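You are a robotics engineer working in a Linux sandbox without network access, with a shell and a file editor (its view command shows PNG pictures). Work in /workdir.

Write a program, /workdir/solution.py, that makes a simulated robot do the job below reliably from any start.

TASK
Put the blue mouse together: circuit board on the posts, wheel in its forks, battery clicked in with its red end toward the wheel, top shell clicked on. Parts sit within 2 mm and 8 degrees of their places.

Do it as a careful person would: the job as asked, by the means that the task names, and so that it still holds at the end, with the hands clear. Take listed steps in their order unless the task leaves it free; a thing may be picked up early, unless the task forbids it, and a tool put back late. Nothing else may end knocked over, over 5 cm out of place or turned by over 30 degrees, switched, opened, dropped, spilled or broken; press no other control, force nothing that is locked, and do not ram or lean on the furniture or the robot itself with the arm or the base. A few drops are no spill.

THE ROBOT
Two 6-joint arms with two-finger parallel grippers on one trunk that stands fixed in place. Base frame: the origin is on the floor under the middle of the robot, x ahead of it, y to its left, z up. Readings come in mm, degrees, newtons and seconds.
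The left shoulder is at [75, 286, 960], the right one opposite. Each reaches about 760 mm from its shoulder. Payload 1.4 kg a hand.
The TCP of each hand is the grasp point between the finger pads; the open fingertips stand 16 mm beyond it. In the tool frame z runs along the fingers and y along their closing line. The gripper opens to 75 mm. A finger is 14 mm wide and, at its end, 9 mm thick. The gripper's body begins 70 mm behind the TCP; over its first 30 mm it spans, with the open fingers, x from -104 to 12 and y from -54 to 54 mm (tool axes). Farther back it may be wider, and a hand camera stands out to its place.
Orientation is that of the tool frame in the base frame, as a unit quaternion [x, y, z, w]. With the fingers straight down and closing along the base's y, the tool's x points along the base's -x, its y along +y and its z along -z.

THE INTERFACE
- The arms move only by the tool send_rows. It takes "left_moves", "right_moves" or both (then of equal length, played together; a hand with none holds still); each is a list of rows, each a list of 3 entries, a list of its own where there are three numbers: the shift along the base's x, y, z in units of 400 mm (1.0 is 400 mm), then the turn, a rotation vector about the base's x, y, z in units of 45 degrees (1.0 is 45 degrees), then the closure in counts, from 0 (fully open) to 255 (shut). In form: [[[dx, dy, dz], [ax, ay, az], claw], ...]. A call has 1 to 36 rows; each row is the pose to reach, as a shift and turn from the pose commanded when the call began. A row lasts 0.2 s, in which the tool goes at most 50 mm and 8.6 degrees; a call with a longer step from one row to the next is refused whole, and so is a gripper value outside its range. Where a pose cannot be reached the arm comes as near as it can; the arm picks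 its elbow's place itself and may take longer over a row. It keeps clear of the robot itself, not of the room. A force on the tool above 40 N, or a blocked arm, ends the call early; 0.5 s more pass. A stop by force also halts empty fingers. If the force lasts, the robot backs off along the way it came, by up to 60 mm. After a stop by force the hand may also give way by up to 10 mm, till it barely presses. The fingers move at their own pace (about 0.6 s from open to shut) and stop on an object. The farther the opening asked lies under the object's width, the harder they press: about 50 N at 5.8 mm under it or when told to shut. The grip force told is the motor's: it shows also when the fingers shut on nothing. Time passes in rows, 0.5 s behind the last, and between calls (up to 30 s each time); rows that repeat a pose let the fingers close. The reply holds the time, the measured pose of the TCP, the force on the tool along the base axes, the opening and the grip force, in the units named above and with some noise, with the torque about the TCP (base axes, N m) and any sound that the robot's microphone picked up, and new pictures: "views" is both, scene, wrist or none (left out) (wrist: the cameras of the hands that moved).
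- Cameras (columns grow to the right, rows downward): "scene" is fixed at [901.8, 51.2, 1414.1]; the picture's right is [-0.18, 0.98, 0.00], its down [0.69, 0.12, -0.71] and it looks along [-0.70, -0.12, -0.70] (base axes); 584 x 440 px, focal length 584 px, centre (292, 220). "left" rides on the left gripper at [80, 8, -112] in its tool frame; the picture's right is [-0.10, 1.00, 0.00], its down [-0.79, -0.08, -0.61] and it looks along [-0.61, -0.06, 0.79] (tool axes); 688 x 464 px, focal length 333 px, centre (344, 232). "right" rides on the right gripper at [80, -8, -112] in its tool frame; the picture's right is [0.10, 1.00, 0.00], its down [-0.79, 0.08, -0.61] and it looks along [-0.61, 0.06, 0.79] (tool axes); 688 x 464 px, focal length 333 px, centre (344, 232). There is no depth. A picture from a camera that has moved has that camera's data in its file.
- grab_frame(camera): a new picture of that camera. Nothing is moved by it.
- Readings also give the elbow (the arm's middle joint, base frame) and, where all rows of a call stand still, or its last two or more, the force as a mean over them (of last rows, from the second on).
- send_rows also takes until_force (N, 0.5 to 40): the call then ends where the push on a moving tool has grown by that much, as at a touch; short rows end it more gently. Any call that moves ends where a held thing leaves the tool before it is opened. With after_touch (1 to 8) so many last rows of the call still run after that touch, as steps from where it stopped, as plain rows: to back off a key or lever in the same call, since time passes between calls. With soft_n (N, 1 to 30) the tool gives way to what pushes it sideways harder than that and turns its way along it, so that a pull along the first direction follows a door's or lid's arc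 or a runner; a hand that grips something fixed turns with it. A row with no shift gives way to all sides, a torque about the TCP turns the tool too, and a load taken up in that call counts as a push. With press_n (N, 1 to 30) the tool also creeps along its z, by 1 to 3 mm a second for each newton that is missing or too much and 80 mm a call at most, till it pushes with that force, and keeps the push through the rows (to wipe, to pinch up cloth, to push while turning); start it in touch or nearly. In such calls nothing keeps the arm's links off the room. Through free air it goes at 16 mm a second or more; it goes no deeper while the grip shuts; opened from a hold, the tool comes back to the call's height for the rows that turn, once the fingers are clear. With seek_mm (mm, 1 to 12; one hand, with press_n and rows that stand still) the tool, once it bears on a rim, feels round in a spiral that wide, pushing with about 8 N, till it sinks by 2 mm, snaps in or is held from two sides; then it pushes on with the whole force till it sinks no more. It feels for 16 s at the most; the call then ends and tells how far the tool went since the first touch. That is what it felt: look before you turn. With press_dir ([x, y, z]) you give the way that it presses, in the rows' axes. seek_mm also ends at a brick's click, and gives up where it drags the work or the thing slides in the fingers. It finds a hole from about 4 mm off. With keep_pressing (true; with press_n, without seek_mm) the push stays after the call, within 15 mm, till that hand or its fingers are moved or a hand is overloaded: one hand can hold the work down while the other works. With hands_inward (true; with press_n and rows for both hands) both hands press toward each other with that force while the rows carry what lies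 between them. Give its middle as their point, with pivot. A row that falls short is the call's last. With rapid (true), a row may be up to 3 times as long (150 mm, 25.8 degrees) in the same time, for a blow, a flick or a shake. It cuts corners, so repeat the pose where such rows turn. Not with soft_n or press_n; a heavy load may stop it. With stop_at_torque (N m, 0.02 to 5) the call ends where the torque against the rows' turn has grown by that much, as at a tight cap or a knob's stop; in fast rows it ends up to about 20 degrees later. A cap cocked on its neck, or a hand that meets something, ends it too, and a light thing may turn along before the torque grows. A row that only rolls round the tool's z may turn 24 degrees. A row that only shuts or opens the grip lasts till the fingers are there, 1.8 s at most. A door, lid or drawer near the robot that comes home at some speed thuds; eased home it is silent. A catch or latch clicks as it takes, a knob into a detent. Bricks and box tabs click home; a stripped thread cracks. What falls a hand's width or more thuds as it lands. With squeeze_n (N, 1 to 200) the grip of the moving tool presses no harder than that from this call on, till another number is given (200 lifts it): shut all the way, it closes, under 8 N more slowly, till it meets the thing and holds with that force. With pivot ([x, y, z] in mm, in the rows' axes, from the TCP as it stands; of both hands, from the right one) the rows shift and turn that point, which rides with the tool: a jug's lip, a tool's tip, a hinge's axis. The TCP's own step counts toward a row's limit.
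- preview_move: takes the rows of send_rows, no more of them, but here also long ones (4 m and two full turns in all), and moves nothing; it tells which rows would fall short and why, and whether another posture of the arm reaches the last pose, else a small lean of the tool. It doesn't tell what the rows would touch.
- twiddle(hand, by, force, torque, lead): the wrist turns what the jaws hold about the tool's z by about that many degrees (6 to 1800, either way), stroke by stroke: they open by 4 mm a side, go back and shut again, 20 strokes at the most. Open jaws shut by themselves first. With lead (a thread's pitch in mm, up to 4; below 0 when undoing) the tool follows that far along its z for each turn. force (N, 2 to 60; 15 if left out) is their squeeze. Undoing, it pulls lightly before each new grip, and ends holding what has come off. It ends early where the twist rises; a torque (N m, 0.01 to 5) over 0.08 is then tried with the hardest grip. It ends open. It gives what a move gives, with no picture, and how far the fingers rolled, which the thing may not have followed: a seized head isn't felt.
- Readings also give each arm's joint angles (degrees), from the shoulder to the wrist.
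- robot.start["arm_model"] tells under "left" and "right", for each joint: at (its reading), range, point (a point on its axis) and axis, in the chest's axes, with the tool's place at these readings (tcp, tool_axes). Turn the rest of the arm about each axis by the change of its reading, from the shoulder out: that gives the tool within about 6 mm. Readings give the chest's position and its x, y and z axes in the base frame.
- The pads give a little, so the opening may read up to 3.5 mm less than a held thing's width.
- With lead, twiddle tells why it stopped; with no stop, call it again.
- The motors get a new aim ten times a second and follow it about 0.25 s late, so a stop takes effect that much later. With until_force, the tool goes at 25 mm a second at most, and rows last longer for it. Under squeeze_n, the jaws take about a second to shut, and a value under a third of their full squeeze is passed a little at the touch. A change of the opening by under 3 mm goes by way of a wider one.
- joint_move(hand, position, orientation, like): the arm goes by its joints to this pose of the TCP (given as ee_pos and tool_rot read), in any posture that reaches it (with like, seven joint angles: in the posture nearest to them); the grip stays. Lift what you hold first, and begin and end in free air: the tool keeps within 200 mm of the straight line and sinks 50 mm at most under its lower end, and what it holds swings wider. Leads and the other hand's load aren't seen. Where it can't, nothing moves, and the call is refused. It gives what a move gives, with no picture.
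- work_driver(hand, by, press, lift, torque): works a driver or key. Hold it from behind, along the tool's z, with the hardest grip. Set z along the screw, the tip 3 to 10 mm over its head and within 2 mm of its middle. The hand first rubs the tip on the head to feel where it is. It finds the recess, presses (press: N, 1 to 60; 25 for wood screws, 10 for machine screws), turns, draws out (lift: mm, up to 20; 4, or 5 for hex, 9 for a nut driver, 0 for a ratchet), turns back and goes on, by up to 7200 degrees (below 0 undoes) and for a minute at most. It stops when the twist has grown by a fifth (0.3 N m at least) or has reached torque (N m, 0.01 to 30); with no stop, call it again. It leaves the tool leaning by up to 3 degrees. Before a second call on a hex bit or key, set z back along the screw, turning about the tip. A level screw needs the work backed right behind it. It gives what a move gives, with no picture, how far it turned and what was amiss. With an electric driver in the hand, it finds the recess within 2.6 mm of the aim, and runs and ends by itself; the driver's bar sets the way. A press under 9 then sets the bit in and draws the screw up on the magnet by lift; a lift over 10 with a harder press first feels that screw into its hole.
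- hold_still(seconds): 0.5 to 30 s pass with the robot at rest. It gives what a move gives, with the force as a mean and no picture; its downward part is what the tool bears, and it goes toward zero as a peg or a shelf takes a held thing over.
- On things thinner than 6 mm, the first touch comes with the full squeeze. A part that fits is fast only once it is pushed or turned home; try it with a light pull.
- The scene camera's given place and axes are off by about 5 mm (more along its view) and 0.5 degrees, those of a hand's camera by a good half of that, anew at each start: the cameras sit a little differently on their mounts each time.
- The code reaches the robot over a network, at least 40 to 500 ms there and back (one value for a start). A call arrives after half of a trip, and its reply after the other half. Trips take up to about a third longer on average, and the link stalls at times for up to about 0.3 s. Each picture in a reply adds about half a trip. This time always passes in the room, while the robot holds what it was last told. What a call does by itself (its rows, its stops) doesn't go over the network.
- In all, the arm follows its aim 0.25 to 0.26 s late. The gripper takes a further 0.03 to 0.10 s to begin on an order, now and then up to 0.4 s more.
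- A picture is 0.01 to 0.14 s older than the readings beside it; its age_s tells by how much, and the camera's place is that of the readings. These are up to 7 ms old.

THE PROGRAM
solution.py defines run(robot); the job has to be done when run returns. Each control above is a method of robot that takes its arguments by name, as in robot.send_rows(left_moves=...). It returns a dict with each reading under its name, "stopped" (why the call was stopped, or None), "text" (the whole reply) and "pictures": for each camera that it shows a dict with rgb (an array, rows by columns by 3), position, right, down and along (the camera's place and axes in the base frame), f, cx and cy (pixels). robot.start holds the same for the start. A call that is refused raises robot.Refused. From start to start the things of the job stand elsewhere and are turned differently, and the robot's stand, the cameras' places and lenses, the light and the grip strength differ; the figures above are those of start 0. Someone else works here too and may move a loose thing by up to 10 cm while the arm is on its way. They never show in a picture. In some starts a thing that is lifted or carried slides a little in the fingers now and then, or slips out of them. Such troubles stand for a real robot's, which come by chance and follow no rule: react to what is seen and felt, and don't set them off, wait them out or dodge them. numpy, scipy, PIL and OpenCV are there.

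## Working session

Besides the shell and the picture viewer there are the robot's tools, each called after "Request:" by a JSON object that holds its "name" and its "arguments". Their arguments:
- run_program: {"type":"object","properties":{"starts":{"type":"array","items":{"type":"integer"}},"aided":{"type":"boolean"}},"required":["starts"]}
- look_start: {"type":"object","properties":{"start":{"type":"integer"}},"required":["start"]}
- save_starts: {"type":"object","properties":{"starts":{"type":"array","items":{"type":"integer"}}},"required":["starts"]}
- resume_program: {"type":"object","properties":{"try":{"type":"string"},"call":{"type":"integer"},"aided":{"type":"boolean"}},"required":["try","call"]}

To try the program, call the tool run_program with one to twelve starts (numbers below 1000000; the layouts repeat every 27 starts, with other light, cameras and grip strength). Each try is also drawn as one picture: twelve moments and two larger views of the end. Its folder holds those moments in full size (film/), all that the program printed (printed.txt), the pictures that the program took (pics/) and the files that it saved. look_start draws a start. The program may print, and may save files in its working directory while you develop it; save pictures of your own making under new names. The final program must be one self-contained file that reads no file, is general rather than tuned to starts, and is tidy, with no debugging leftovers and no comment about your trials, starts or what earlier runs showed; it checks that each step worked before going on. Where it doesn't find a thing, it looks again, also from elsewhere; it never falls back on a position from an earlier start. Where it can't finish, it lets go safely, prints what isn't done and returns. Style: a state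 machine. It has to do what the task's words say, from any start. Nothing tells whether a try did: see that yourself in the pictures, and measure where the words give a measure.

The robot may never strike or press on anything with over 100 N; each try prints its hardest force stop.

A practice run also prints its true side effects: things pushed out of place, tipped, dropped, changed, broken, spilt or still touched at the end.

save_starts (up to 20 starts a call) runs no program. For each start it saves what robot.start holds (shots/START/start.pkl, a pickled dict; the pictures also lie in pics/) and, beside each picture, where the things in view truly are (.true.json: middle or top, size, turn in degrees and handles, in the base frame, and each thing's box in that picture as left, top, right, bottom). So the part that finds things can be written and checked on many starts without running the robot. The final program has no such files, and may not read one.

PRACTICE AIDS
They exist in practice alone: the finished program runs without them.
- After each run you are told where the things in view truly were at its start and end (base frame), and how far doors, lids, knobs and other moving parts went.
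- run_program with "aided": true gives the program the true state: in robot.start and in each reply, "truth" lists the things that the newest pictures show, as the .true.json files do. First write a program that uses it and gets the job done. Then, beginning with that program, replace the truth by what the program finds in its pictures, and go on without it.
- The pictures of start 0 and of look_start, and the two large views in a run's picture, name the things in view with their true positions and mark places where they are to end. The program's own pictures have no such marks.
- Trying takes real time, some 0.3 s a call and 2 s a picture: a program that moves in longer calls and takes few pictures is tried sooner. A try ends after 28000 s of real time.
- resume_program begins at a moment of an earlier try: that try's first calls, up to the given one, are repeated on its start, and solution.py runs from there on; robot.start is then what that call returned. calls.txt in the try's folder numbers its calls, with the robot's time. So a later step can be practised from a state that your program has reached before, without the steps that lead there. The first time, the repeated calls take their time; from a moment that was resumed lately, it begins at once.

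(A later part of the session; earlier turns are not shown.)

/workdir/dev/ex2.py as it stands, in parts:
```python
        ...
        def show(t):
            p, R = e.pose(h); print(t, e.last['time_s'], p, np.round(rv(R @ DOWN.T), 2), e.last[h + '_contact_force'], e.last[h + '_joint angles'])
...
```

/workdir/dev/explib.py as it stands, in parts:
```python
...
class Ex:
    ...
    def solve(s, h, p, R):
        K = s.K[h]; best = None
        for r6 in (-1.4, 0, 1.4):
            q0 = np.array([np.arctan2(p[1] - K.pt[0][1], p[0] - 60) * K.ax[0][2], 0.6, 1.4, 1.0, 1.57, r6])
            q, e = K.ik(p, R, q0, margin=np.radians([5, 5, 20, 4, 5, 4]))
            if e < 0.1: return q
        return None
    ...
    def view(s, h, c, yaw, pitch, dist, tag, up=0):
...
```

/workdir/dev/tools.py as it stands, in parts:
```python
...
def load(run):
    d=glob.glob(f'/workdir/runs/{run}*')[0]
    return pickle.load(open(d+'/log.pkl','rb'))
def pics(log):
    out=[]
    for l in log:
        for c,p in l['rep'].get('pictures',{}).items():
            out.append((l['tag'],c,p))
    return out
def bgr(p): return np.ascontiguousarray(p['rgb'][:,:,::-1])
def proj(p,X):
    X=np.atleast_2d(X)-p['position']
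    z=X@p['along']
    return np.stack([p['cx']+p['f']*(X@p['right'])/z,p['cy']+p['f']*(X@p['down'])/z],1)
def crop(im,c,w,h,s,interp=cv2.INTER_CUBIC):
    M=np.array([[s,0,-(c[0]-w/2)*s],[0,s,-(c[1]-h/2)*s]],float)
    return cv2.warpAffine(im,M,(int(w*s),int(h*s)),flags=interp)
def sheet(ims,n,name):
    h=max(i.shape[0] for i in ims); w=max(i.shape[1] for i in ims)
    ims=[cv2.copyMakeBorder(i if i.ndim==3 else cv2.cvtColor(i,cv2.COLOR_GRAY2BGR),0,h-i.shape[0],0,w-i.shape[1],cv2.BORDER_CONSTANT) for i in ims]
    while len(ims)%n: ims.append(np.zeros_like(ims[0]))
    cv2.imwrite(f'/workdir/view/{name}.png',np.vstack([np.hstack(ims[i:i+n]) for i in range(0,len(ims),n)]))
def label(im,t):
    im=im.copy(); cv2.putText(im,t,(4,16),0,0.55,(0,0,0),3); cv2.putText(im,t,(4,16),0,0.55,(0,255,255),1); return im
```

```bash
cd /workdir; head -42 runs/005_start11/printed.txt | cut -c1-130; cd dev; python3 -c "
from tools import *
P=pics(load('005'))
C = dict(base=[380, 250, 772], wheel=[310, 285, 777], battery=[452, 250, 771], top=[515, 250, 778], board=[256, 269, 777])
ims=[]
for t,c,p in P:
    if t.startswith('board'):
      u=proj(p,C['board'])[0]
      s=3
      ims.append(label(crop(bgr(p),u,540/s,500/s,s),t))
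sheet(ims,3,'w')
"
```

```text
arrive 5.6 [398.5 198.5 860.6] [-0.11  0.11  0.23] [-2.1, 0.8, 0.3] [14.8, 31.6, 0.0, 91.7, 56.8, 89.9, 15.0]
hold 7.2 [398.2 198.8 860.8] [-0.11  0.23  0.23] [-1.6, 0.7, 0.6] [14.8, 31.6, 0.0, 91.7, 56.9, 89.9, 14.9]
hold 8.7 [398.2 198.8 860.9] [-0.11  0.23  0.23] [-1.6, 0.0, -0.7] [14.8, 31.6, 0.0, 91.7, 56.9, 89.9, 14.9]
hold 10.2 [398.3 198.8 860.9] [-0.11  0.23  0.23] [-1.0, 0.1, -1.3] [14.8, 31.6, 0.0, 91.6, 56.9, 89.9, 14.9]
hold 11.6 [398.3 198.7 860.9] [-0.11  0.23  0.23] [-1.2, 0.8, 0.2] [14.8, 31.6, 0.0, 91.6, 56.9, 89.9, 14.9]
hold 13.1 [398.4 198.7 860.9] [-0.11  0.23  0.23] [-0.6, 0.2, -0.1] [14.8, 31.6, 0.0, 91.6, 56.9, 89.9, 14.9]
hold5 19.0 [398.5 198.6 860.9] [-0.11  0.23  0.23] [-2.0, 1.6, 0.4] [14.8, 31.6, 0.0, 91.6, 56.9, 89.9, 15.0]
step 0 1 20.7 [400.2 198.8 859.7] [-0.11  0.11  0.23] [-0.6, 0.5, 0.1] [14.7, 32.0, 0.0, 91.2, 56.9, 89.9, 14.9]
step 0 1 22.3 [401.3 198.7 859.8] [-0.11  0.    0.34] [-1.2, 0.3, -0.5] [14.7, 32.1, 0.0, 91.0, 56.9, 89.9, 14.9]
step 0 1 23.8 [401.3 198.8 859.8] [-0.11  0.    0.34] [-1.8, 0.7, -0.1] [14.6, 32.1, 0.0, 91.0, 56.9, 89.9, 14.9]
step 0 1 25.4 [403.3 198.4 861. ] [-0.11 -0.11  0.34] [-0.8, 0.7, -0.1] [14.6, 32.3, 0.0, 90.4, 57.1, 89.9, 14.9]
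step 0 1 26.9 [404.3 198.3 860.7] [-0.23 -0.11  0.34] [-1.6, 0.1, -0.7] [14.6, 32.5, 0.0, 90.1, 57.2, 89.9, 14.9]
step 0 1 28.5 [405.5 198.2 861.5] [-0.23 -0.23  0.34] [-0.3, 0.1, -0.6] [14.5, 32.6, 0.0, 89.7, 57.5, 89.9, 14.8]
step 0 1 30.1 [406.8 198.9 861.3] [-0.23 -0.23  0.34] [-2.2, 0.0, -1.4] [14.4, 32.9, 0.0, 89.3, 57.6, 89.9, 14.7]
step 0 -1 31.6 [406.5 198.6 861.4] [-0.11 -0.11  0.34] [-0.9, -0.2, -0.1] [14.5, 32.9, 0.0, 89.3, 57.7, 89.9, 14.8]
step 0 -1 33.2 [405.6 198.8 861. ] [-0.11  0.    0.34] [0.7, -0.4, -0.2] [14.5, 32.9, 0.0, 89.4, 57.7, 89.9, 14.7]
step 0 -1 34.8 [405.2 198.8 860.7] [-0.11  0.11  0.23] [0.3, -0.3, 0.8] [14.5, 32.9, 0.0, 89.5, 57.6, 89.9, 14.7]
step 0 -1 36.4 [403.2 199.4 859.4] [0.   0.46 0.23] [1.6, -1.1, 0.8] [14.5, 32.9, 0.0, 89.9, 57.6, 89.9, 14.8]
step 0 -1 38.0 [401.1 199.8 858.5] [0.11 0.69 0.23] [1.8, -0.9, -0.5] [14.5, 32.7, 0.0, 90.4, 57.5, 89.9, 14.8]
step 0 -1 39.6 [399.9 200.2 857.8] [0.11 0.69 0.23] [0.8, 0.5, 0.0] [14.5, 32.6, 0.0, 90.9, 57.2, 89.9, 14.8]
step 0 -1 41.2 [398.8 200.5 858.2] [0.   0.69 0.11] [2.4, 0.4, 0.3] [14.5, 32.3, 0.0, 91.3, 57.1, 89.9, 14.7]
step 1 1 42.8 [398.8 200.5 858.2] [0.   0.69 0.11] [1.0, -0.7, 0.1] [14.5, 32.3, 0.0, 91.3, 57.1, 89.9, 14.7]
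step 1 1 44.4 [398.9 201.  858.2] [0.   0.69 0.11] [0.7, -0.8, 0.0] [14.4, 32.2, 0.0, 91.3, 57.1, 89.9, 14.6]
step 1 1 46.0 [398.9 201.  858.3] [0.   0.57 0.23] [0.6, -0.6, -0.5] [14.4, 32.2, 0.0, 91.3, 57.1, 89.9, 14.6]
step 1 1 47.5 [399.1 202.1 857.6] [0.   0.57 0.23] [0.6, -0.2, 0.2] [14.3, 32.2, 0.0, 91.5, 56.9, 89.9, 14.4]
step 1 1 49.1 [399.3 203.  857.7] [0.   0.57 0.23] [2.0, -0.5, 0.0] [14.1, 32.2, 0.0, 91.5, 56.9, 89.9, 14.3]
step 1 1 50.9 [398.8 204.6 858.3] [0.   0.46 0.23] [2.1, -2.0, -0.1] [13.9, 31.9, 0.0, 91.8, 56.8, 89.9, 14.1]
step 1 1 52.5 [399.  205.8 858.3] [0.   0.46 0.23] [1.3, -0.6, 0.8] [13.7, 31.9, 0.0, 91.8, 56.8, 89.9, 13.9]
step 1 -1 54.0 [399.  205.9 858.3] [0.   0.46 0.23] [0.6, -0.7, 0.0] [13.7, 31.9, 0.0, 91.8, 56.8, 89.9, 13.9]
step 1 -1 55.6 [398.9 204.7 858.1] [0.   0.34 0.  ] [0.4, -0.9, 0.7] [13.9, 31.9, 0.0, 91.8, 56.7, 89.9, 13.9]
step 1 -1 57.3 [398.8 204.2 858.4] [0.   0.46 0.  ] [0.9, -0.6, -0.5] [14.0, 31.9, 0.0, 91.8, 56.8, 89.9, 14.0]
step 1 -1 58.8 [399.3 203.1 858.7] [0.   0.34 0.  ] [0.3, 0.6, -0.6] [14.1, 31.9, 0.0, 91.7, 56.8, 89.9, 14.2]
step 1 -1 60.3 [399.3 202.3 858.7] [0.   0.34 0.  ] [-0.9, -0.3, -0.6] [14.3, 31.9, 0.0, 91.7, 56.7, 89.9, 14.3]
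step 1 -1 61.9 [399.1 201.1 858.6] [0.   0.34 0.  ] [-0.5, 0.1, 0.1] [14.4, 31.9, 0.0, 91.7, 56.7, 89.9, 14.4]
step 1 -1 63.6 [399.2 201.1 858.6] [0.   0.34 0.  ] [0.0, 0.0, 0.1] [14.4, 31.9, 0.0, 91.7, 56.7, 89.9, 14.4]
step 2 1 65.2 [399.1 201.1 858.9] [0.   0.34 0.  ] [-1.1, 1.2, -0.4] [14.4, 31.9, 0.0, 91.6, 56.8, 89.9, 14.4]
step 2 1 66.7 [399.3 201.4 858.9] [0.   0.34 0.  ] [-0.6, 0.4, -0.8] [14.4, 31.9, 0.0, 91.6, 56.8, 89.9, 14.4]
step 2 1 68.4 [399.1 201.6 860.3] [0.   0.34 0.11] [-0.4, 0.1, -0.8] [14.3, 31.8, 0.0, 91.4, 57.1, 89.9, 14.4]
step 2 1 70.0 [400.7 201.1 862.3] [-0.11  0.23  0.11] [1.1, -0.1, 0.6] [14.4, 31.8, 0.0, 90.9, 57.5, 89.9, 14.4]
step 2 1 71.5 [399.9 201.6 862.6] [0.   0.34 0.11] [0.1, 0.1, -0.6] [14.3, 31.8, 0.0, 90.8, 57.7, 89.9, 14.4]
step 2 1 73.0 [399.8 201.6 863.7] [0.   0.34 0.11] [0.5, -0.3, -0.6] [14.3, 31.7, 0.0, 90.8, 57.8, 89.9, 14.4]
step 2 1 74.5 [399.7 201.2 864.7] [0.   0.46 0.  ] [0.5, -0.5, -0.8] [14.4, 31.6, 0.0, 90.6, 58.1, 89.9, 14.4]
```

View /workdir/view/w.png

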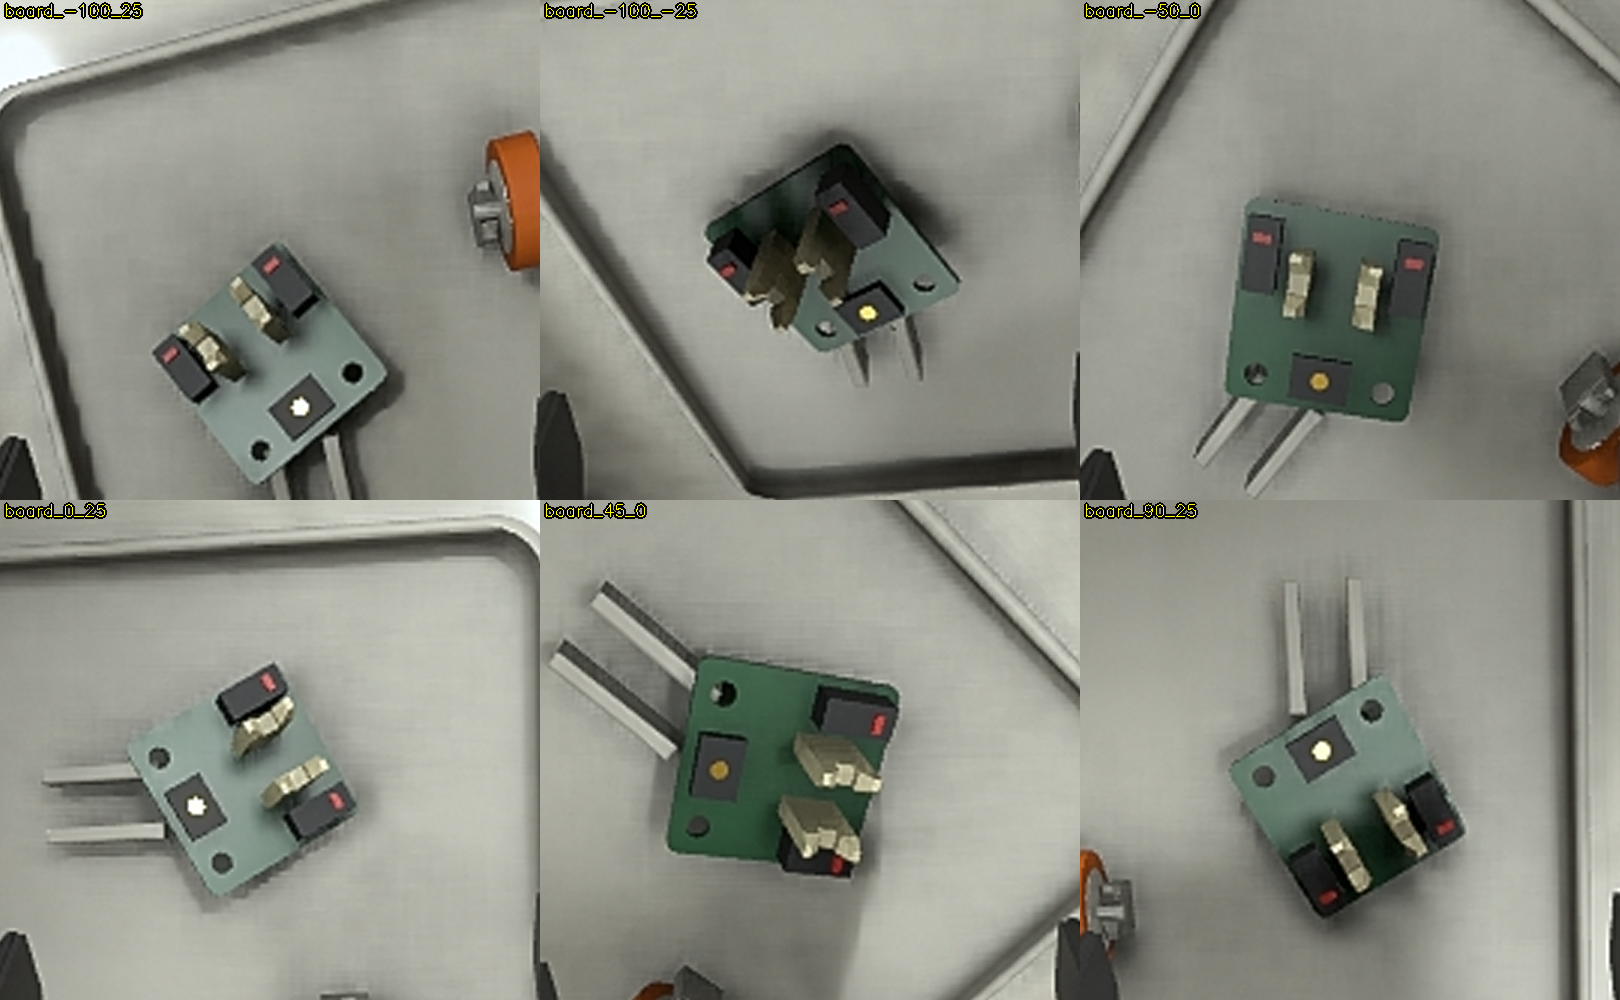

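```bash
cd /workdir/dev; python3 -c "
from tools import *
P=pics(load('005'))
C = dict(base=[380, 250, 772], wheel=[310, 285, 777], battery=[452, 250, 771], top=[515, 250, 778], board=[256, 269, 777])
ims=[]
for t,c,p in P:
    if t in ('base_-100_-25','base_0_-25','base_90_-25','base_90_25','top_0_-25','top_90_-25'):
      u=proj(p,C[t.split('_')[0]])[0]
      s=1.9
      ims.append(label(crop(bgr(p),u,560/s,540/s,s),t))
sheet(ims,3,'w')
print([t for t,c,p in P])
"
```

```text
['start', 'start', 'start', 'base_-100_25', 'base_-100_-25', 'base_-50_0', 'base_0_-25', 'base_45_0', 'base_90_25', 'base_90_-25', 'board_-100_25', 'board_-100_-25', 'board_-50_0', 'board_0_25', 'board_45_0', 'board_90_25', 'wheel_-100_25', 'wheel_-100_-25', 'wheel_-50_0', 'wheel_0_25', 'wheel_0_-25', 'wheel_45_0', 'wheel_90_25', 'wheel_90_-25', 'top_-100_25', 'top_-100_-25', 'top_-50_0', 'top_0_-25', 'top_45_0', 'top_90_25', 'top_90_-25']
```

View /workdir/view/w.png

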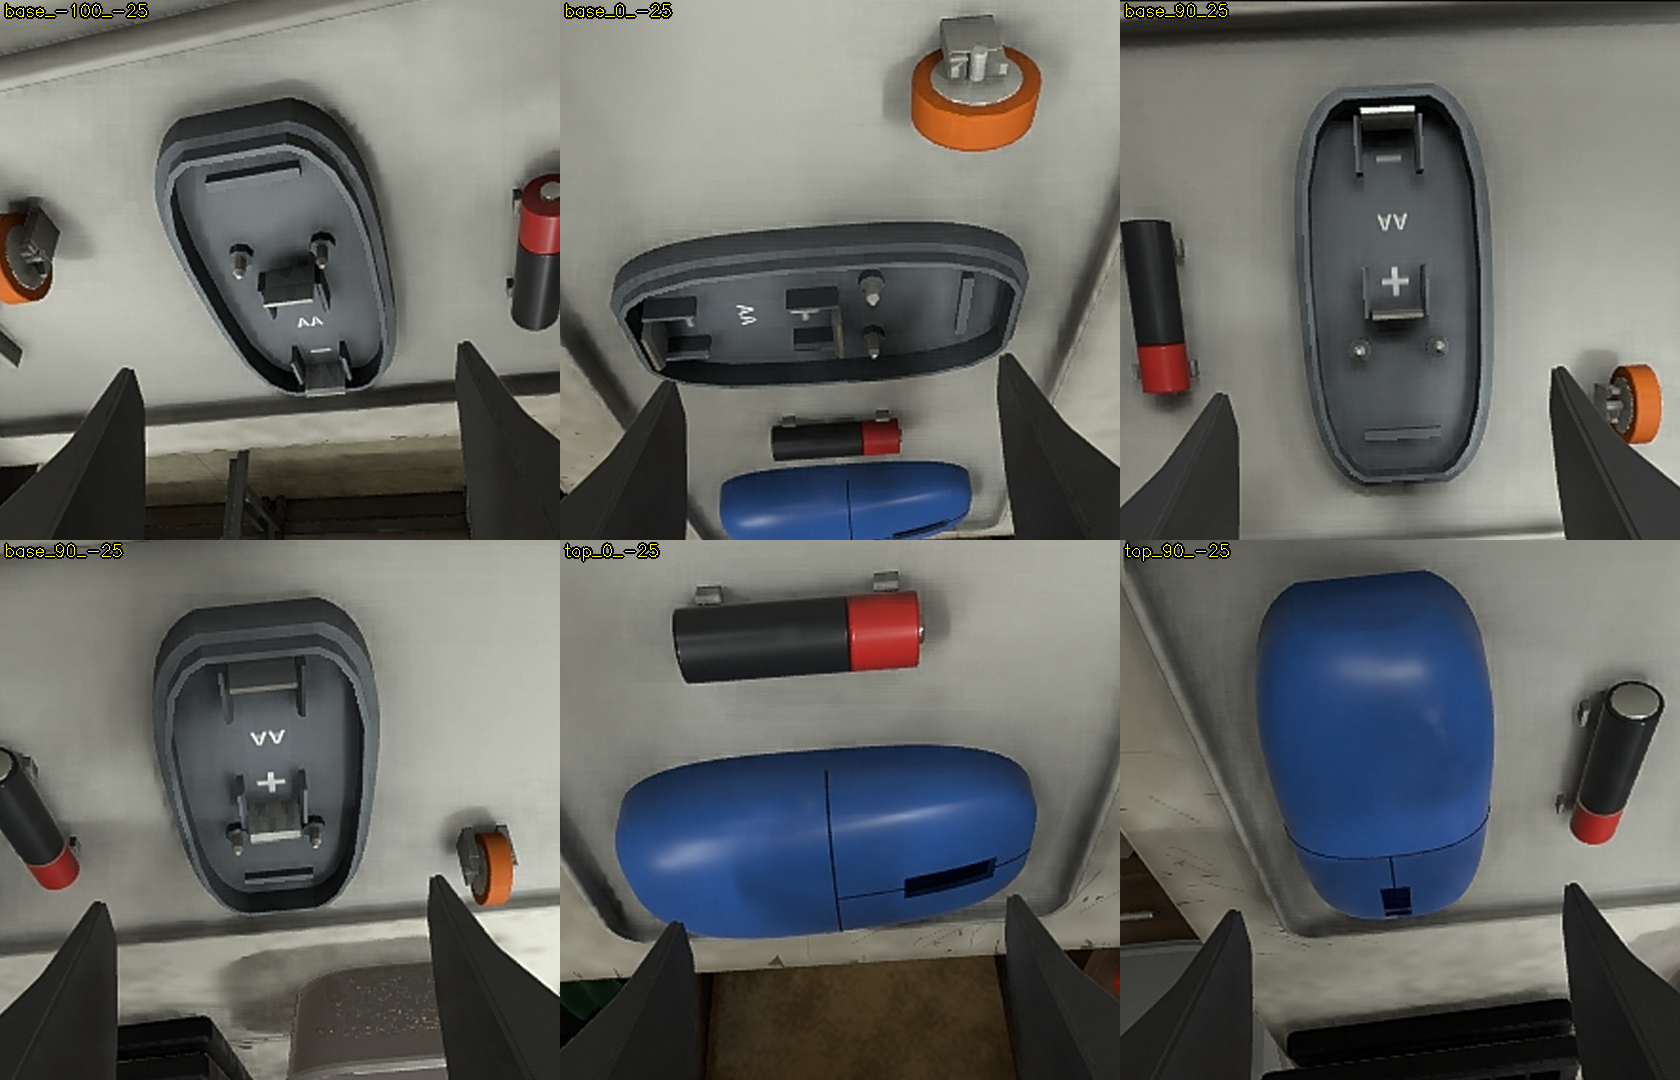

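```bash
cd /workdir/dev; python3 -c "
from tools import *
P={t:p for t,c,p in pics(load('005'))}
def cr(t,c,w,h,s,g=1.0):
    im=crop(bgr(P[t]),c,w,h,s)
    im=(255*(im/255.)**g).astype(np.uint8)
    for x in range(int(c[0]-w/2)//20*20+20,int(c[0]+w/2),20):
        X=int((x-c[0]+w/2)*s); cv2.line(im,(X,0),(X,8),(0,255,255)); cv2.putText(im,str(x),(X-12,22),0,0.4,(0,255,255),1)
    for y in range(int(c[1]-h/2)//20*20+20,int(c[1]+h/2),20):
        Y=int((y-c[1]+h/2)*s); cv2.line(im,(0,Y),(8,Y),(0,255,255)); cv2.putText(im,str(y),(10,Y+4),0,0.4,(0,255,255),1)
    return im
a=proj(P['base_90_25'],[380,250,772])[0]; b=proj(P['base_-100_-25'],[380,250,772])[0]; c=proj(P['base_0_-25'],[380,250,772])[0]
print(a,b,c)
A=cr('base_90_25',a+[0,8],120,230,5,0.65); B=cr('base_0_-25',c+[-10,17],230,100,5,0.65); C=cr('base_-100_-25',b+[0,-22],144,81,8,0.65)[:650,:1150]
C=cv2.resize(C,(1150,650))
cv2.imwrite('../view/w.png',np.hstack([A,np.vstack([B,C])]))
"
```

```text
[346.19595773 141.17037885] [332.4711506  154.40571729] [342.17346686 148.07556927]
```

View /workdir/view/w.png

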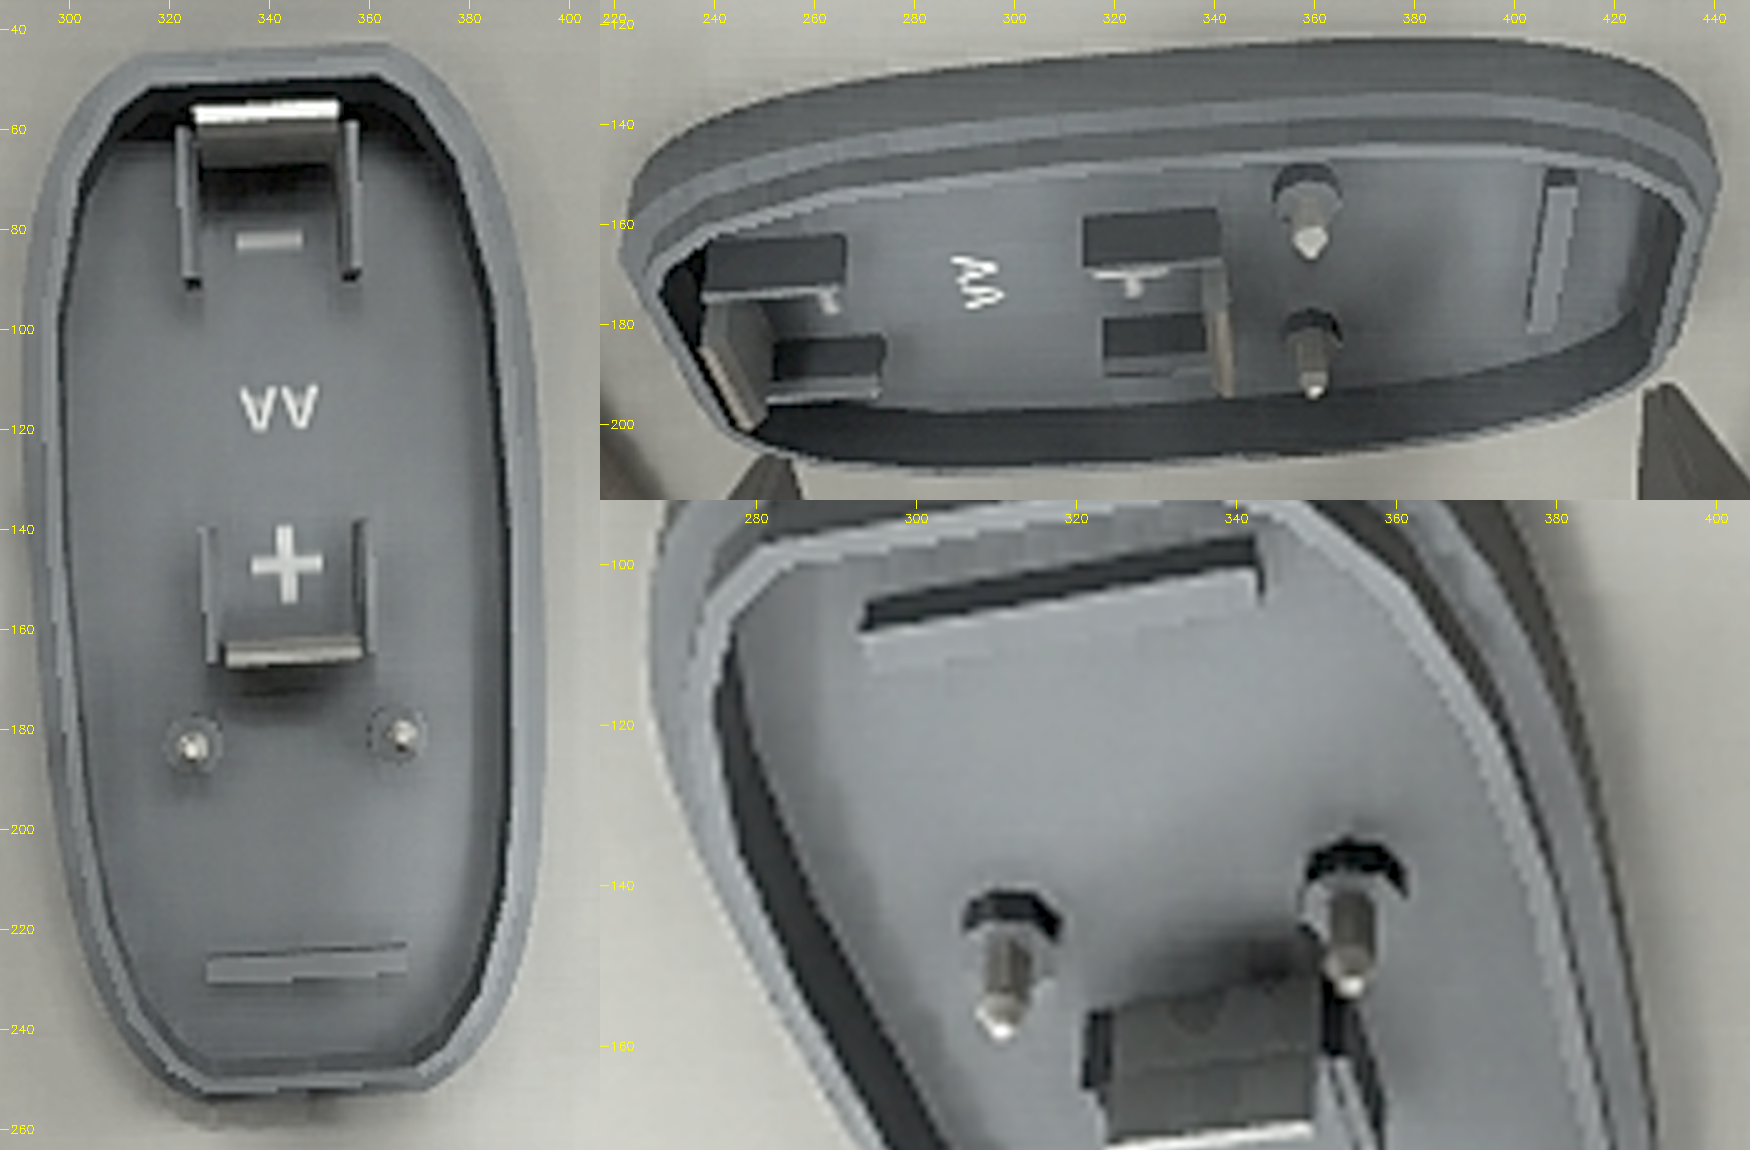

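```bash
cd /workdir; mkdir -p src; cat > src/a_geom.py <<'EOF'
import itertools

import cv2
import numpy as np
from scipy.spatial import Delaunay
from scipy.spatial.transform import Rotation

# Lengths are in mm, angles in radians unless a name says otherwise, poses are 4 x 4 matrices.

# ---------------------------------------------------------------- geometry

X, Y, Z = np.eye(3)
DEG = np.pi / 180


def unit(v):
    return v / np.maximum(np.linalg.norm(v, axis=-1, keepdims=True), 1e-12)


def turn(v):
    """The rotation matrix of a rotation vector."""
    angle = float(np.sqrt(np.dot(v, v)))
    if angle < 1e-12:
        return np.eye(3)
    x, y, z = np.asarray(v) / angle
    k = np.array([[0, -z, y], [z, 0, -x], [-y, x, 0]])
    return np.eye(3) + np.sin(angle) * k + (1 - np.cos(angle)) * k @ k


def turn_vector(rot):
    return Rotation.from_matrix(rot).as_rotvec()


def pose(place=(0, 0, 0), rot=None):
    out = np.eye(4)
    out[:3, 3] = place
    if rot is not None:
        out[:3, :3] = rot
    return out


def inverse(frame):
    return pose(-frame[:3, :3].T @ frame[:3, 3], frame[:3, :3].T)


def apply(frame, points):
    return np.asarray(points, float) @ frame[:3, :3].T + frame[:3, 3]


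def nudge(frame, step):
    """The pose after a shift and a turn (six numbers) along its own axes."""
    return frame @ pose(step[:3], turn(step[3:]))


def difference(frame, other):
    """The six numbers that nudge frame to other."""
    rel = inverse(frame) @ other
    return np.r_[rel[:3, 3], turn_vector(rel[:3, :3])]


def heading(frame):
    return np.arctan2(frame[1, 0] - frame[0, 1], frame[0, 0] + frame[1, 1])


def tilt(frame):
    return np.arccos(np.clip(frame[2, 2], -1, 1))


EOF
cat > src/b_mesh.py <<'EOF'
# ---------------------------------------------------------------- models of the things

class Model:
    """A coloured triangle mesh made of closed solids."""

    def __init__(self):
        self.points, self.faces, self.colours, self.lines = np.zeros((0, 3)), [], [], []

    def solid(self, points, faces, colours):
        faces = np.array(faces)
        if np.linalg.det((points - points.mean(0))[faces]).sum() < 0:
            faces = faces[:, ::-1]
        self.faces += list(faces + len(self.points))
        self.colours += colours
        self.points = np.vstack([self.points, points])

    def loft(self, rings, colours):
        """Joins rings of points and caps both ends; one colour, or one per cap and band."""
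        n, last = len(rings[0]), len(rings) - 1
        colours = colours if isinstance(colours, list) else [colours] * (last + 2)
        faces = [(0, i + 1, i) for i in range(1, n - 1)]
        paint = [colours[0]] * (n - 2)
        for k, i in itertools.product(range(last), range(n)):
            a, b = k * n + i, k * n + (i + 1) % n
            faces += [(a, b, b + n), (a, b + n, a + n)]
            paint += [colours[k + 1]] * 2
        faces += [(last * n, last * n + i, last * n + i + 1) for i in range(1, n - 1)]
        self.solid(np.vstack(rings).astype(float), faces, paint + [colours[-1]] * (n - 2))

    def box(self, xs, ys, zs, colour):
        corners = [(xs[0], ys[0]), (xs[1], ys[0]), (xs[1], ys[1]), (xs[0], ys[1])]
        self.loft([at_height(corners, z) for z in zs], colour)

    def lathe(self, origin, axis, profile, colours, sides=20):
        """A solid of revolution; the profile holds (radius, place along the axis)."""
        u = np.roll(axis, 1)
        ring = circle(1 / np.sqrt(np.sinc(2 / sides)), sides) @ np.array([u, np.cross(axis, u)])
        self.loft([np.asarray(origin) + r * ring + h * axis for r, h in profile], colours)

    def plate(self, loops, span, colour, axes=(0, 1, 2)):
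        """An outline with holes (these run the other way round), drawn out over a span."""
        flat = np.vstack(loops).astype(float)
        contours = [np.float32(loop) for loop in loops]
        cap = []
        for face in Delaunay(flat).simplices:
            middle = tuple(flat[face].mean(0))
            if sum(cv2.pointPolygonTest(c, middle, False) > 0 for c in contours) == 1:
                cap.append(face)
        n, first = len(flat), 0
        faces = [f[::-1] for f in cap] + [f + n for f in cap]
        for loop in loops:
            for i in range(len(loop)):
                a, b = first + i, first + (i + 1) % len(loop)
                faces += [(a, b, b + n), (a, b + n, a + n)]
            first += len(loop)
        points = np.zeros((2 * n, 3))
        points[:, list(axes)] = np.vstack([at_height(flat, h) for h in span])
        self.solid(points, faces, [colour] * len(faces))

    def seam(self, points):
        """A thin dark line on the surface."""
        first = len(self.points)
        self.lines += [(first + i, first + i + 1) for i in range(len(points) - 1)]
        self.points = np.vstack([self.points, points])

    def finish(self):
        self.faces, self.colours = np.array(self.faces), np.array(self.colours, float)
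        a, b, c = self.points[self.faces].transpose(1, 0, 2)
        self.normals = unit(np.cross(b - a, c - a))
        shared = {}
        for index, face in enumerate(self.faces.tolist()):
            for i in range(3):
                shared.setdefault(tuple(sorted((face[i], face[i - 1]))), []).append(index)
        shared = {ends: sides for ends, sides in shared.items() if len(sides) == 2}
        self.edges, self.sides = np.array(list(shared)), np.array(list(shared.values()))
        one, two = self.sides.T
        self.sharp = ((self.normals[one] * self.normals[two]).sum(1) < np.cos(38 * DEG)) | (
            self.colours[one] != self.colours[two]).any(1)
        self.lines = np.array(self.lines, int).reshape(-1, 2)
        return self


def at_height(flat, z):
    return np.c_[np.asarray(flat, float), np.broadcast_to(z, len(flat))]


def circle(radius, sides, centre=(0, 0)):
    angles = np.arange(sides) * 2 * np.pi / sides
    return np.c_[np.cos(angles), np.sin(angles)] * radius + centre


def mirrored(half):
    """A closed outline from its right half, which is listed from back to front."""
    half = np.asarray(half, float)
    return np.vstack([half, half[::-1] * (-1, 1)])


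def rounded(xs, ys, radius, steps=3):
    corners = [(xs[1] - radius, ys[1] - radius), (xs[0] + radius, ys[1] - radius),
               (xs[0] + radius, ys[0] + radius), (xs[1] - radius, ys[0] + radius)]
    return np.array([np.add(corner, (radius * np.cos(a), radius * np.sin(a)))
                     for k, corner in enumerate(corners)
                     for a in (k + np.linspace(0, 1, steps + 1)) * np.pi / 2])


EOF
cat > src/d_vision.py <<'EOF'
# ---------------------------------------------------------------- fitting models to pictures

BACKGROUND = np.array([165.0, 165.0, 155.0])


class Picture:
    """One camera picture. Its frame is the camera's pose: x right, y down, z along the view."""

    def __init__(self, data):
        self.rgb = np.ascontiguousarray(data["rgb"])
        self.smooth = cv2.GaussianBlur(self.rgb.astype(np.float32), (0, 0), 0.6)
        axes = np.c_[data["right"], data["down"], data["along"]]
        self.frame = pose(data["position"], Rotation.from_matrix(axes).as_matrix())
        self.focal = float(data["f"])
        self.centre = np.array([data["cx"], data["cy"]], float) - 0.5
        self.size = np.array(self.rgb.shape[1::-1])

    def project(self, points):
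        """Pixels of points that are given in the camera's axes."""
        return points[..., :2] / np.maximum(points[..., 2:], 1.0) * self.focal + self.centre

    def ray(self, pixels):
        flat = (np.asarray(pixels, float) - self.centre) / self.focal
        return np.concatenate([flat, np.ones(flat.shape[:-1] + (1,))], -1)

    def contains(self, pixels, margin=2):
        return ((pixels > margin) & (pixels < self.size - 1 - margin)).all(-1)

    def read(self, pixels):
        grid = np.float32(pixels).reshape(len(pixels), -1, 2)
        found = cv2.remap(self.smooth, grid, None, cv2.INTER_LINEAR, borderMode=cv2.BORDER_REPLICATE)
        return found.reshape(pixels.shape[:-1] + (3,))


class Drawing:
    """What a picture should show of some models, each at a pose in the camera's axes."""

    def __init__(self, picture, placed):
        self.picture = picture
        up = picture.frame[2, :3]
        corners, normals, colours, owners = [], [], [], []
        for index, (model, frame) in enumerate(placed):
            points = apply(frame, model.points)[model.faces]
            normal = model.normals @ frame[:3, :3].T
            shown = ((points[:, 0] * normal).sum(1) < 0) & (points[:, :, 2].min(1) > 5)
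            light = 0.6 + 0.4 * np.clip(normal[shown] @ up, 0, 1)
            corners.append(points[shown])
            normals.append(normal[shown])
            colours.append(model.colours[shown] * light[:, None])
            owners.append(np.full(shown.sum(), index))
        corners, self.normals = np.concatenate(corners), np.concatenate(normals)
        self.colours = np.vstack(colours + [BACKGROUND])
        self.owners = np.concatenate(owners + [[-1]])
        self.offsets = (corners[:, 0] * self.normals).sum(1)
        self.flat = picture.project(corners)
        self.low, self.high = self.flat.min(1), self.flat.max(1)

    def cast(self, pixels):
        """The nearest face at each pixel (-1 for none) and its depth."""
        u, v = pixels[:, :1], pixels[:, 1:]
        row, face = np.nonzero((u >= self.low[:, 0]) & (u <= self.high[:, 0])
                               & (v >= self.low[:, 1]) & (v <= self.high[:, 1]))
        a = self.flat[face] - pixels[row, None]
        b = np.roll(a, 1, axis=1)
        inside = (a[..., 0] * b[..., 1] - a[..., 1] * b[..., 0] >= 0).all(1)
        row, face = row[inside], face[inside]
        depth = self.offsets[face] / (self.picture.ray(pixels[row]) * self.normals[face]).sum(1)
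        order = np.argsort(-depth)
        faces, depths = np.full(len(pixels), -1), np.full(len(pixels), np.inf)
        faces[row[order]], depths[row[order]] = face[order], depth[order]
        return faces, depths


class Edges:
    """Points on a model's visible edges, with the colour step that each should show."""

    def __init__(self, picture, model, frame, others=(), spacing=2.5, least=10.0):
        points = apply(frame, model.points)
        facing = ((points[model.faces[:, 0]] * (model.normals @ frame[:3, :3].T)).sum(1) < 0)[model.sides]
        ends = model.edges[(facing[:, 0] != facing[:, 1]) | (facing[:, 0] & model.sharp)]
        is_seam = np.r_[np.zeros(len(ends), bool), np.ones(len(model.lines), bool)]
        ends = np.vstack([ends, model.lines])
        flat = picture.project(points)
        along = flat[ends[:, 1]] - flat[ends[:, 0]]
        length = np.minimum(np.linalg.norm(along, axis=1), 1000) * (points[ends, 2].min(1) > 5)
        counts = np.diff(np.round(np.r_[0, np.cumsum(length)] / spacing)).astype(int)
        edge = np.repeat(np.arange(len(ends)), counts)
        share = (np.arange(len(edge)) - (np.cumsum(counts) - counts)[edge] + 0.5) / counts[edge]
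        ends, is_seam = ends[edge], is_seam[edge]
        own = model.points[ends[:, 0]] * (1 - share[:, None]) + model.points[ends[:, 1]] * share[:, None]
        seen = apply(frame, own)
        pixels = picture.project(seen)
        normals = unit(along[edge][:, ::-1] * (-1, 1))
        drawing = Drawing(picture, [(model, frame), *others])
        behind, depth_behind = drawing.cast(pixels - 0.35 * normals)
        ahead, depth_ahead = drawing.cast(pixels + 0.35 * normals)
        step = drawing.colours[ahead] - drawing.colours[behind]
        step[is_seam] = -0.5 * drawing.colours[ahead[is_seam]]
        contrast = np.linalg.norm(step, axis=1)
        slack = np.where(is_seam, 1.5, 0.4)
        keep = picture.contains(pixels) & (contrast > least) & (
            np.maximum(depth_behind, depth_ahead) > seen[:, 2] - slack)
        keep &= np.minimum(depth_behind, depth_ahead) > seen[:, 2] - slack - 1.5
        self.ends, self.share, self.is_seam = ends[keep], share[keep], is_seam[keep]
        self.points, self.pixels, self.normals = own[keep], pixels[keep], normals[keep]
        self.step, self.contrast = unit(step[keep]), contrast[keep]
        self.outline = ((behind < 0) | (ahead < 0))[keep]
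        self.picture = picture

    def __len__(self):
        return len(self.points)

    def scan(self, reach):
        """Measures how well the expected step shows across each edge point, every half pixel."""
        steps = np.arange(-reach - 1.5, reach + 1.6, 0.5)
        across = self.pixels[:, None] + steps[None, :, None] * self.normals[:, None]
        side = self.normals[:, None, ::-1] * (-1, 1)
        colours = sum(self.picture.read(across + k * side) for k in (-1, 0, 1)) / 3
        level = (colours * self.step[:, None]).sum(2)
        slope = level[:, 4:-2] - level[:, 2:-4]
        ridge = level[:, 3:-3] - np.maximum(level[:, :-6], level[:, 6:])
        self.response = np.maximum(np.where(self.is_seam[:, None], ridge, slope), 0)
        self.steps = steps[3:-3]
        left, mid, right = self.response[:, :-2], self.response[:, 1:-1], self.response[:, 2:]
        is_peak = (mid > left) & (mid >= right)
        self.peaks = self.steps[1:-1] + 0.25 * (right - left) / np.maximum(2 * mid - left - right, 1e-6) * is_peak
        expected = 2.0 + 0.08 * self.contrast[:, None]
        self.strength = is_peak * mid ** 2 / (mid ** 2 + expected ** 2)

    def match(self, offsets, spread):
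        """For each point, moved by its offset: the miss to the best peak nearby, and a weight."""
        misses = self.peaks - offsets[:, None]
        merit = self.strength ** 2 / (1 + (misses / spread) ** 2) ** 2
        rows, best = np.arange(len(self)), merit.argmax(1)
        return misses[rows, best], merit[rows, best]

    def linearise(self, frame):
        """Each point's offset across its edge at this pose, and how a nudge changes that."""
        seen = apply(frame, self.points)
        pixels = self.picture.project(seen)
        pull = np.c_[self.normals * self.picture.focal,
                     -((pixels - self.picture.centre) * self.normals).sum(1)] / seen[:, 2:]
        pull = pull @ frame[:3, :3]
        return ((pixels - self.pixels) * self.normals).sum(1), np.c_[pull, np.cross(self.points, pull)]


class Fit:
    """A model's pose in a camera's axes, the share of its edges found, and the pose's information."""

    def __init__(self, frame, score, information, count):
        self.frame, self.score, self.information, self.count = frame, score, information, count


EDGE_NOISE = 1.0


def refine(picture, model, frame, others=(), reaches=(6, 3, 2), prior=None, spacing=2.5):
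    """Moves a model from a near pose onto its edges. The prior is (pose, information matrix)."""
    anchor, firmness = prior or (frame, np.diag([1 / 20 ** 2] * 3 + [1 / 0.2 ** 2] * 3))
    for reach in reaches:
        edges = Edges(picture, model, frame, others, spacing)
        if len(edges) < 12:
            return Fit(frame, 0.0, np.zeros((6, 6)), 0)
        edges.scan(reach + 1)
        for spread in np.geomspace(0.6 * reach, max(0.2 * reach, 0.7), 6):
            offsets, slopes = edges.linearise(frame)
            misses, weights = edges.match(offsets, spread)
            weighted = slopes.T * weights / EDGE_NOISE ** 2
            information = weighted @ slopes
            frame = nudge(frame, np.linalg.solve(information + firmness,
                                                 weighted @ misses + firmness @ difference(frame, anchor)))
    weights = edges.match(edges.linearise(frame)[0], 1.2)[1]
    importance = np.minimum(edges.contrast, 60)
    return Fit(frame, float(weights @ importance / importance.sum()), information, len(edges))


def slide(picture, model, frame, others=(), reach=30, spacing=4.0):
    """Shifts a model across the picture to where its edges show best; gives the pose and a score."""
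    edges = Edges(picture, model, frame, others, spacing, least=35.0)
    if len(edges) < 8:
        return frame, 0.0
    if not hasattr(picture, "slopes"):
        soft = cv2.GaussianBlur(picture.smooth, (0, 0), 1.2)
        picture.slopes = np.pad(np.dstack(np.gradient(soft)[::-1]), ((100, 100), (100, 100), (0, 0)))
    total = np.zeros((2 * reach + 1, 2 * reach + 1), np.float32)
    solid = ~edges.is_seam
    wanted = np.float32(edges.normals[:, :, None] * edges.step[:, None]).reshape(-1, 6)
    for (u, v), want, contrast in zip(np.round(edges.pixels[solid]).astype(int) + 100, wanted[solid],
                                      edges.contrast[solid]):
        found = picture.slopes[v - reach:v + reach + 1, u - reach:u + reach + 1] @ want
        total += found / (np.abs(found) + 0.06 * contrast + 1)
    v, u = np.unravel_index(total.argmax(), total.shape)
    middle = picture.project(frame[:3, 3])
    before, after = unit(picture.ray([middle, middle + (u - reach, v - reach)]))
    return pose(rot=turn(np.cross(before, after))) @ frame, float(total.max() / max(solid.sum(), 1))


EOF
cat > dev/shapes.py <<'EOF'
exec(open('/workdir/src/a_geom.py').read()); exec(open('/workdir/src/b_mesh.py').read()); exec(open('/workdir/src/d_vision.py').read())
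GREY=(100,106,110); WHITE=(215,215,205); STEEL=(175,172,160); GREEN=(50,100,65); BLACK=(48,48,48); CREAM=(190,180,135); RED=(195,45,45); GOLD=(200,150,50); ORANGE=(215,100,30); BLUE=(45,90,170); PALE=(165,165,160); DARK=(25,30,45)
OY=np.array([-1,-.965,-.91,-.83,-.72,-.55,-.3,0,.3,.55,.72,.83,.91,.965,1])
LY=np.array([-1,-.92,-.74,-.45,0,.45,.74,.92,1])
P0=dict()
P0['base']=dict(yb=-58,yf=58,**{f'o{i}':w for i,w in enumerate([13.5,18.5,22.5,25.5,27.5,28.7,29,28.8,28,26.7,24.5,22.5,19.5,16,12])},
    zs=7,zl=11.5,lb=-55,lf=55,**{f'l{i}':w for i,w in enumerate([13.5,19.5,24,26,26.3,24.5,22,17.5,11.5])},lt=1.3,zf=2,
    px=11.5,py=18,sr=3,sz=4.5,pr=1.45,pz=10,tz=12.5,ex=11,e0=42.5,e1=45.5,ez=4.5,
    wx0=7.7,wx1=9,wz=10,r0=-47,r1=-32.5,f0=-7,f1=7,cx=7,cz=16,cr0=-48,cr1=-46,cf0=5.5,cf1=7.5,
    plus=-2,pl=4,pw=0.9,minus=-37.5,ml=3.7,mw=0.9,taper=0)
def base(p):
    m=Model()
    def ring(fr,b,f,key,ins=0):
        y=np.where(fr<0,-fr*(b+ins),fr*(f-ins)); w=np.array([p[f'{key}{i}'] for i in range(len(fr))])-ins*np.where(np.abs(fr)==1,0.4,1)
        return mirrored(np.c_[w,y])
    o=ring(OY,p['yb'],p['yf'],'o'); l=ring(LY,p['lb'],p['lf'],'l'); li=ring(LY,p['lb'],p['lf'],'l',p['lt'])
    ob=ring(OY,p['yb'],p['yf'],'o',p['taper'])
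    # outer wall, shelf sinking into the lip
    oi=o*[(o[:,0].max()-3.3)/o[:,0].max(),(58-3.6)/58]
    m.loft([at_height(ob,0),at_height(o,p['zs']),at_height(oi,p['zs']),at_height(oi,1)],GREY)
    m.loft([at_height(l,1.2),at_height(l,p['zl']),at_height(li,p['zl']),at_height(li,p['zf'])],GREY)
    zf=p['zf']
    for s in (-1,1):
        m.lathe((s*p['px'],p['py'],0),Z,[(p['sr'],zf),(p['sr'],p['sz'])],GREY,12)
        m.lathe((s*p['px'],p['py'],0),Z,[(p['pr'],p['sz']),(p['pr'],p['pz']),(0.3,p['tz'])],STEEL,10)
        for a,b in (('r0','r1'),('f0','f1')):
            m.box((s*p['wx0'],s*p['wx1']),(p[a],p[b]),(zf,p['wz']),GREY)
    m.box((-p['ex'],p['ex']),(p['e0'],p['e1']),(zf,p['ez']),GREY)
    m.box((-p['cx'],p['cx']),(p['cr0'],p['cr1']),(zf,p['cz']),STEEL)
    m.box((-p['cx'],p['cx']),(p['cf0'],p['cf1']),(zf,p['cz']),STEEL)
    z=(zf,zf+0.1)
    m.box((-p['pl'],p['pl']),(p['plus']-p['pw'],p['plus']+p['pw']),z,WHITE)
    m.box((-p['pw'],p['pw']),(p['plus']-p['pl'],p['plus']+p['pl']),z,WHITE)
    m.box((-p['ml'],p['ml']),(p['minus']-p['mw'],p['minus']+p['mw']),z,WHITE)
    return m
BUILD=dict(base=base)
def draw(pic,model,frame,others=(),s=4,box=None,colour=None):
    e=Edges(pic,model,frame,others,spacing=1.2)
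    if len(e)==0: return np.zeros((50,50,3),np.uint8)
    lo=e.pixels.min(0)-8; hi=e.pixels.max(0)+8
    if box: c=(lo+hi)/2; lo=c-np.array(box)/2/s; hi=c+np.array(box)/2/s
    M=np.array([[s,0,-lo[0]*s],[0,s,-lo[1]*s]])
    im=cv2.warpAffine(pic.rgb[:,:,::-1].copy(),M,tuple(((hi-lo)*s).astype(int)),flags=cv2.INTER_CUBIC)
    im=(255*(im/255.)**0.75).astype(np.uint8)
    e.scan(3); mi,w=e.match(np.zeros(len(e)),1.2)
    for u,ww in zip((e.pixels-lo)*s,w):
        cv2.circle(im,tuple(np.round(u*8).astype(int)),6,(0,255,0) if ww>0.3 else (0,0,255),-1,cv2.LINE_AA,3)
    return im
def bundle(name,p,views,fixed=(),reach=3,spread=1.0,sig=1.0,p0=None,prior=None):
    """views: list of [pic, frame, others]; one Gauss-Newton round."""
    build=BUILD[name]; keys=[k for k in p if k not in fixed]; m=build(p).finish()
    D=np.array([(build({**p,k:p[k]+1e-3}).points-m.points)/1e-3 for k in keys])
    n=len(keys); E=[]
    for v in views:
        e=Edges(v[0],m,v[1],v[2] if len(v)>2 else (),spacing=1.5); e.scan(reach); E.append(e)
    d=np.zeros(n); off0=np.array([p[k]-(p0 or p)[k] for k in keys])
    S=[]
    for e,v in zip(E,views):
        o,J=e.linearise(v[1]); dP=D[:,e.ends[:,0]]*(1-e.share)[None,:,None]+D[:,e.ends[:,1]]*e.share[None,:,None]
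        S.append((np.einsum('knj,nj->nk',dP,J[:,:3]),J))
    x=np.zeros(n+6*len(views))
    for it in range(6):
        H=np.zeros((len(x),len(x))); g=np.zeros(len(x)); tot=[]
        for i,(e,(Js,J)) in enumerate(zip(E,S)):
            idx=np.r_[np.arange(n),n+6*i+np.arange(6)]; A=np.c_[Js,J]
            mi,w=e.match(A@x[idx],spread); tot.append(w.mean())
            H[np.ix_(idx,idx)]+=(A.T*w)@A; g[idx]+=(A.T*w)@mi
        H[:n,:n]+=np.eye(n)/sig**2; g[:n]-=(x[:n]+off0)/sig**2
        H+=np.eye(len(x))*1e-4
        x+=np.linalg.solve(H,g)
    for i,v in enumerate(views): v[1]=nudge(v[1],x[n+6*i:n+6*i+6])
    return {**p,**{k:p[k]+x[i] for i,k in enumerate(keys)}},np.mean(tot)
EOF
cat > dev/fit_base.py <<'EOF'
from tools import *
from shapes import *
import time
views=[]
m=base(P0['base']).finish()
for run,T in (('005',pose([380,250,764])),('004',pose([375,-21,764],turn(-45*DEG*Z)))):
    for t,c,p in pics(load(run)):
        if t.startswith('base'):
            pic=Picture(p); t0=time.time(); f,sc=slide(pic,m,inverse(pic.frame)@T,reach=40); t1=time.time()
            r=refine(pic,m,f,reaches=(8,5,3,2)); print(t,round(sc,2),round(r.score,2),r.count,np.round(difference(T,pic.frame@r.frame)*[1,1,1,57,57,57],1),round(t1-t0,2),round(time.time()-t1,2))
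            views.append([pic,r.frame])
p=dict(P0['base'])
for it in range(8):
    p,sc=bundle('base',p,views,fixed=('yb','yf','zf'),reach=4,spread=2 if it<4 else 1,sig=1.5,p0=P0['base']); print(sc)
print({k:round(float(v),2) for k,v in p.items()})
pickle.dump(p,open('base.pkl','wb'))
m=base(p).finish()
sheet([draw(views[i][0],m,views[i][1],s=3.3,box=(840,700)) for i in (1,3,6,7)],2,'w')
EOF
cd dev; python3 fit_base.py
```

```text
Traceback (most recent call last):
  File "/workdir/dev/fit_base.py", line 9, in <module>
    pic=Picture(p); t0=time.time(); f,sc=slide(pic,m,inverse(pic.frame)@T,reach=40); t1=time.time()
                                         ~~~~~^^^^^^^^^^^^^^^^^^^^^^^^^^^^^^^^^^^^^
  File "<string>", line 190, in slide
ValueError: matmul: Input operand 1 has a mismatch in its core dimension 0, with gufunc signature (n?,k),(k,m?)->(n?,m?) (size 6 is different from 9)
```

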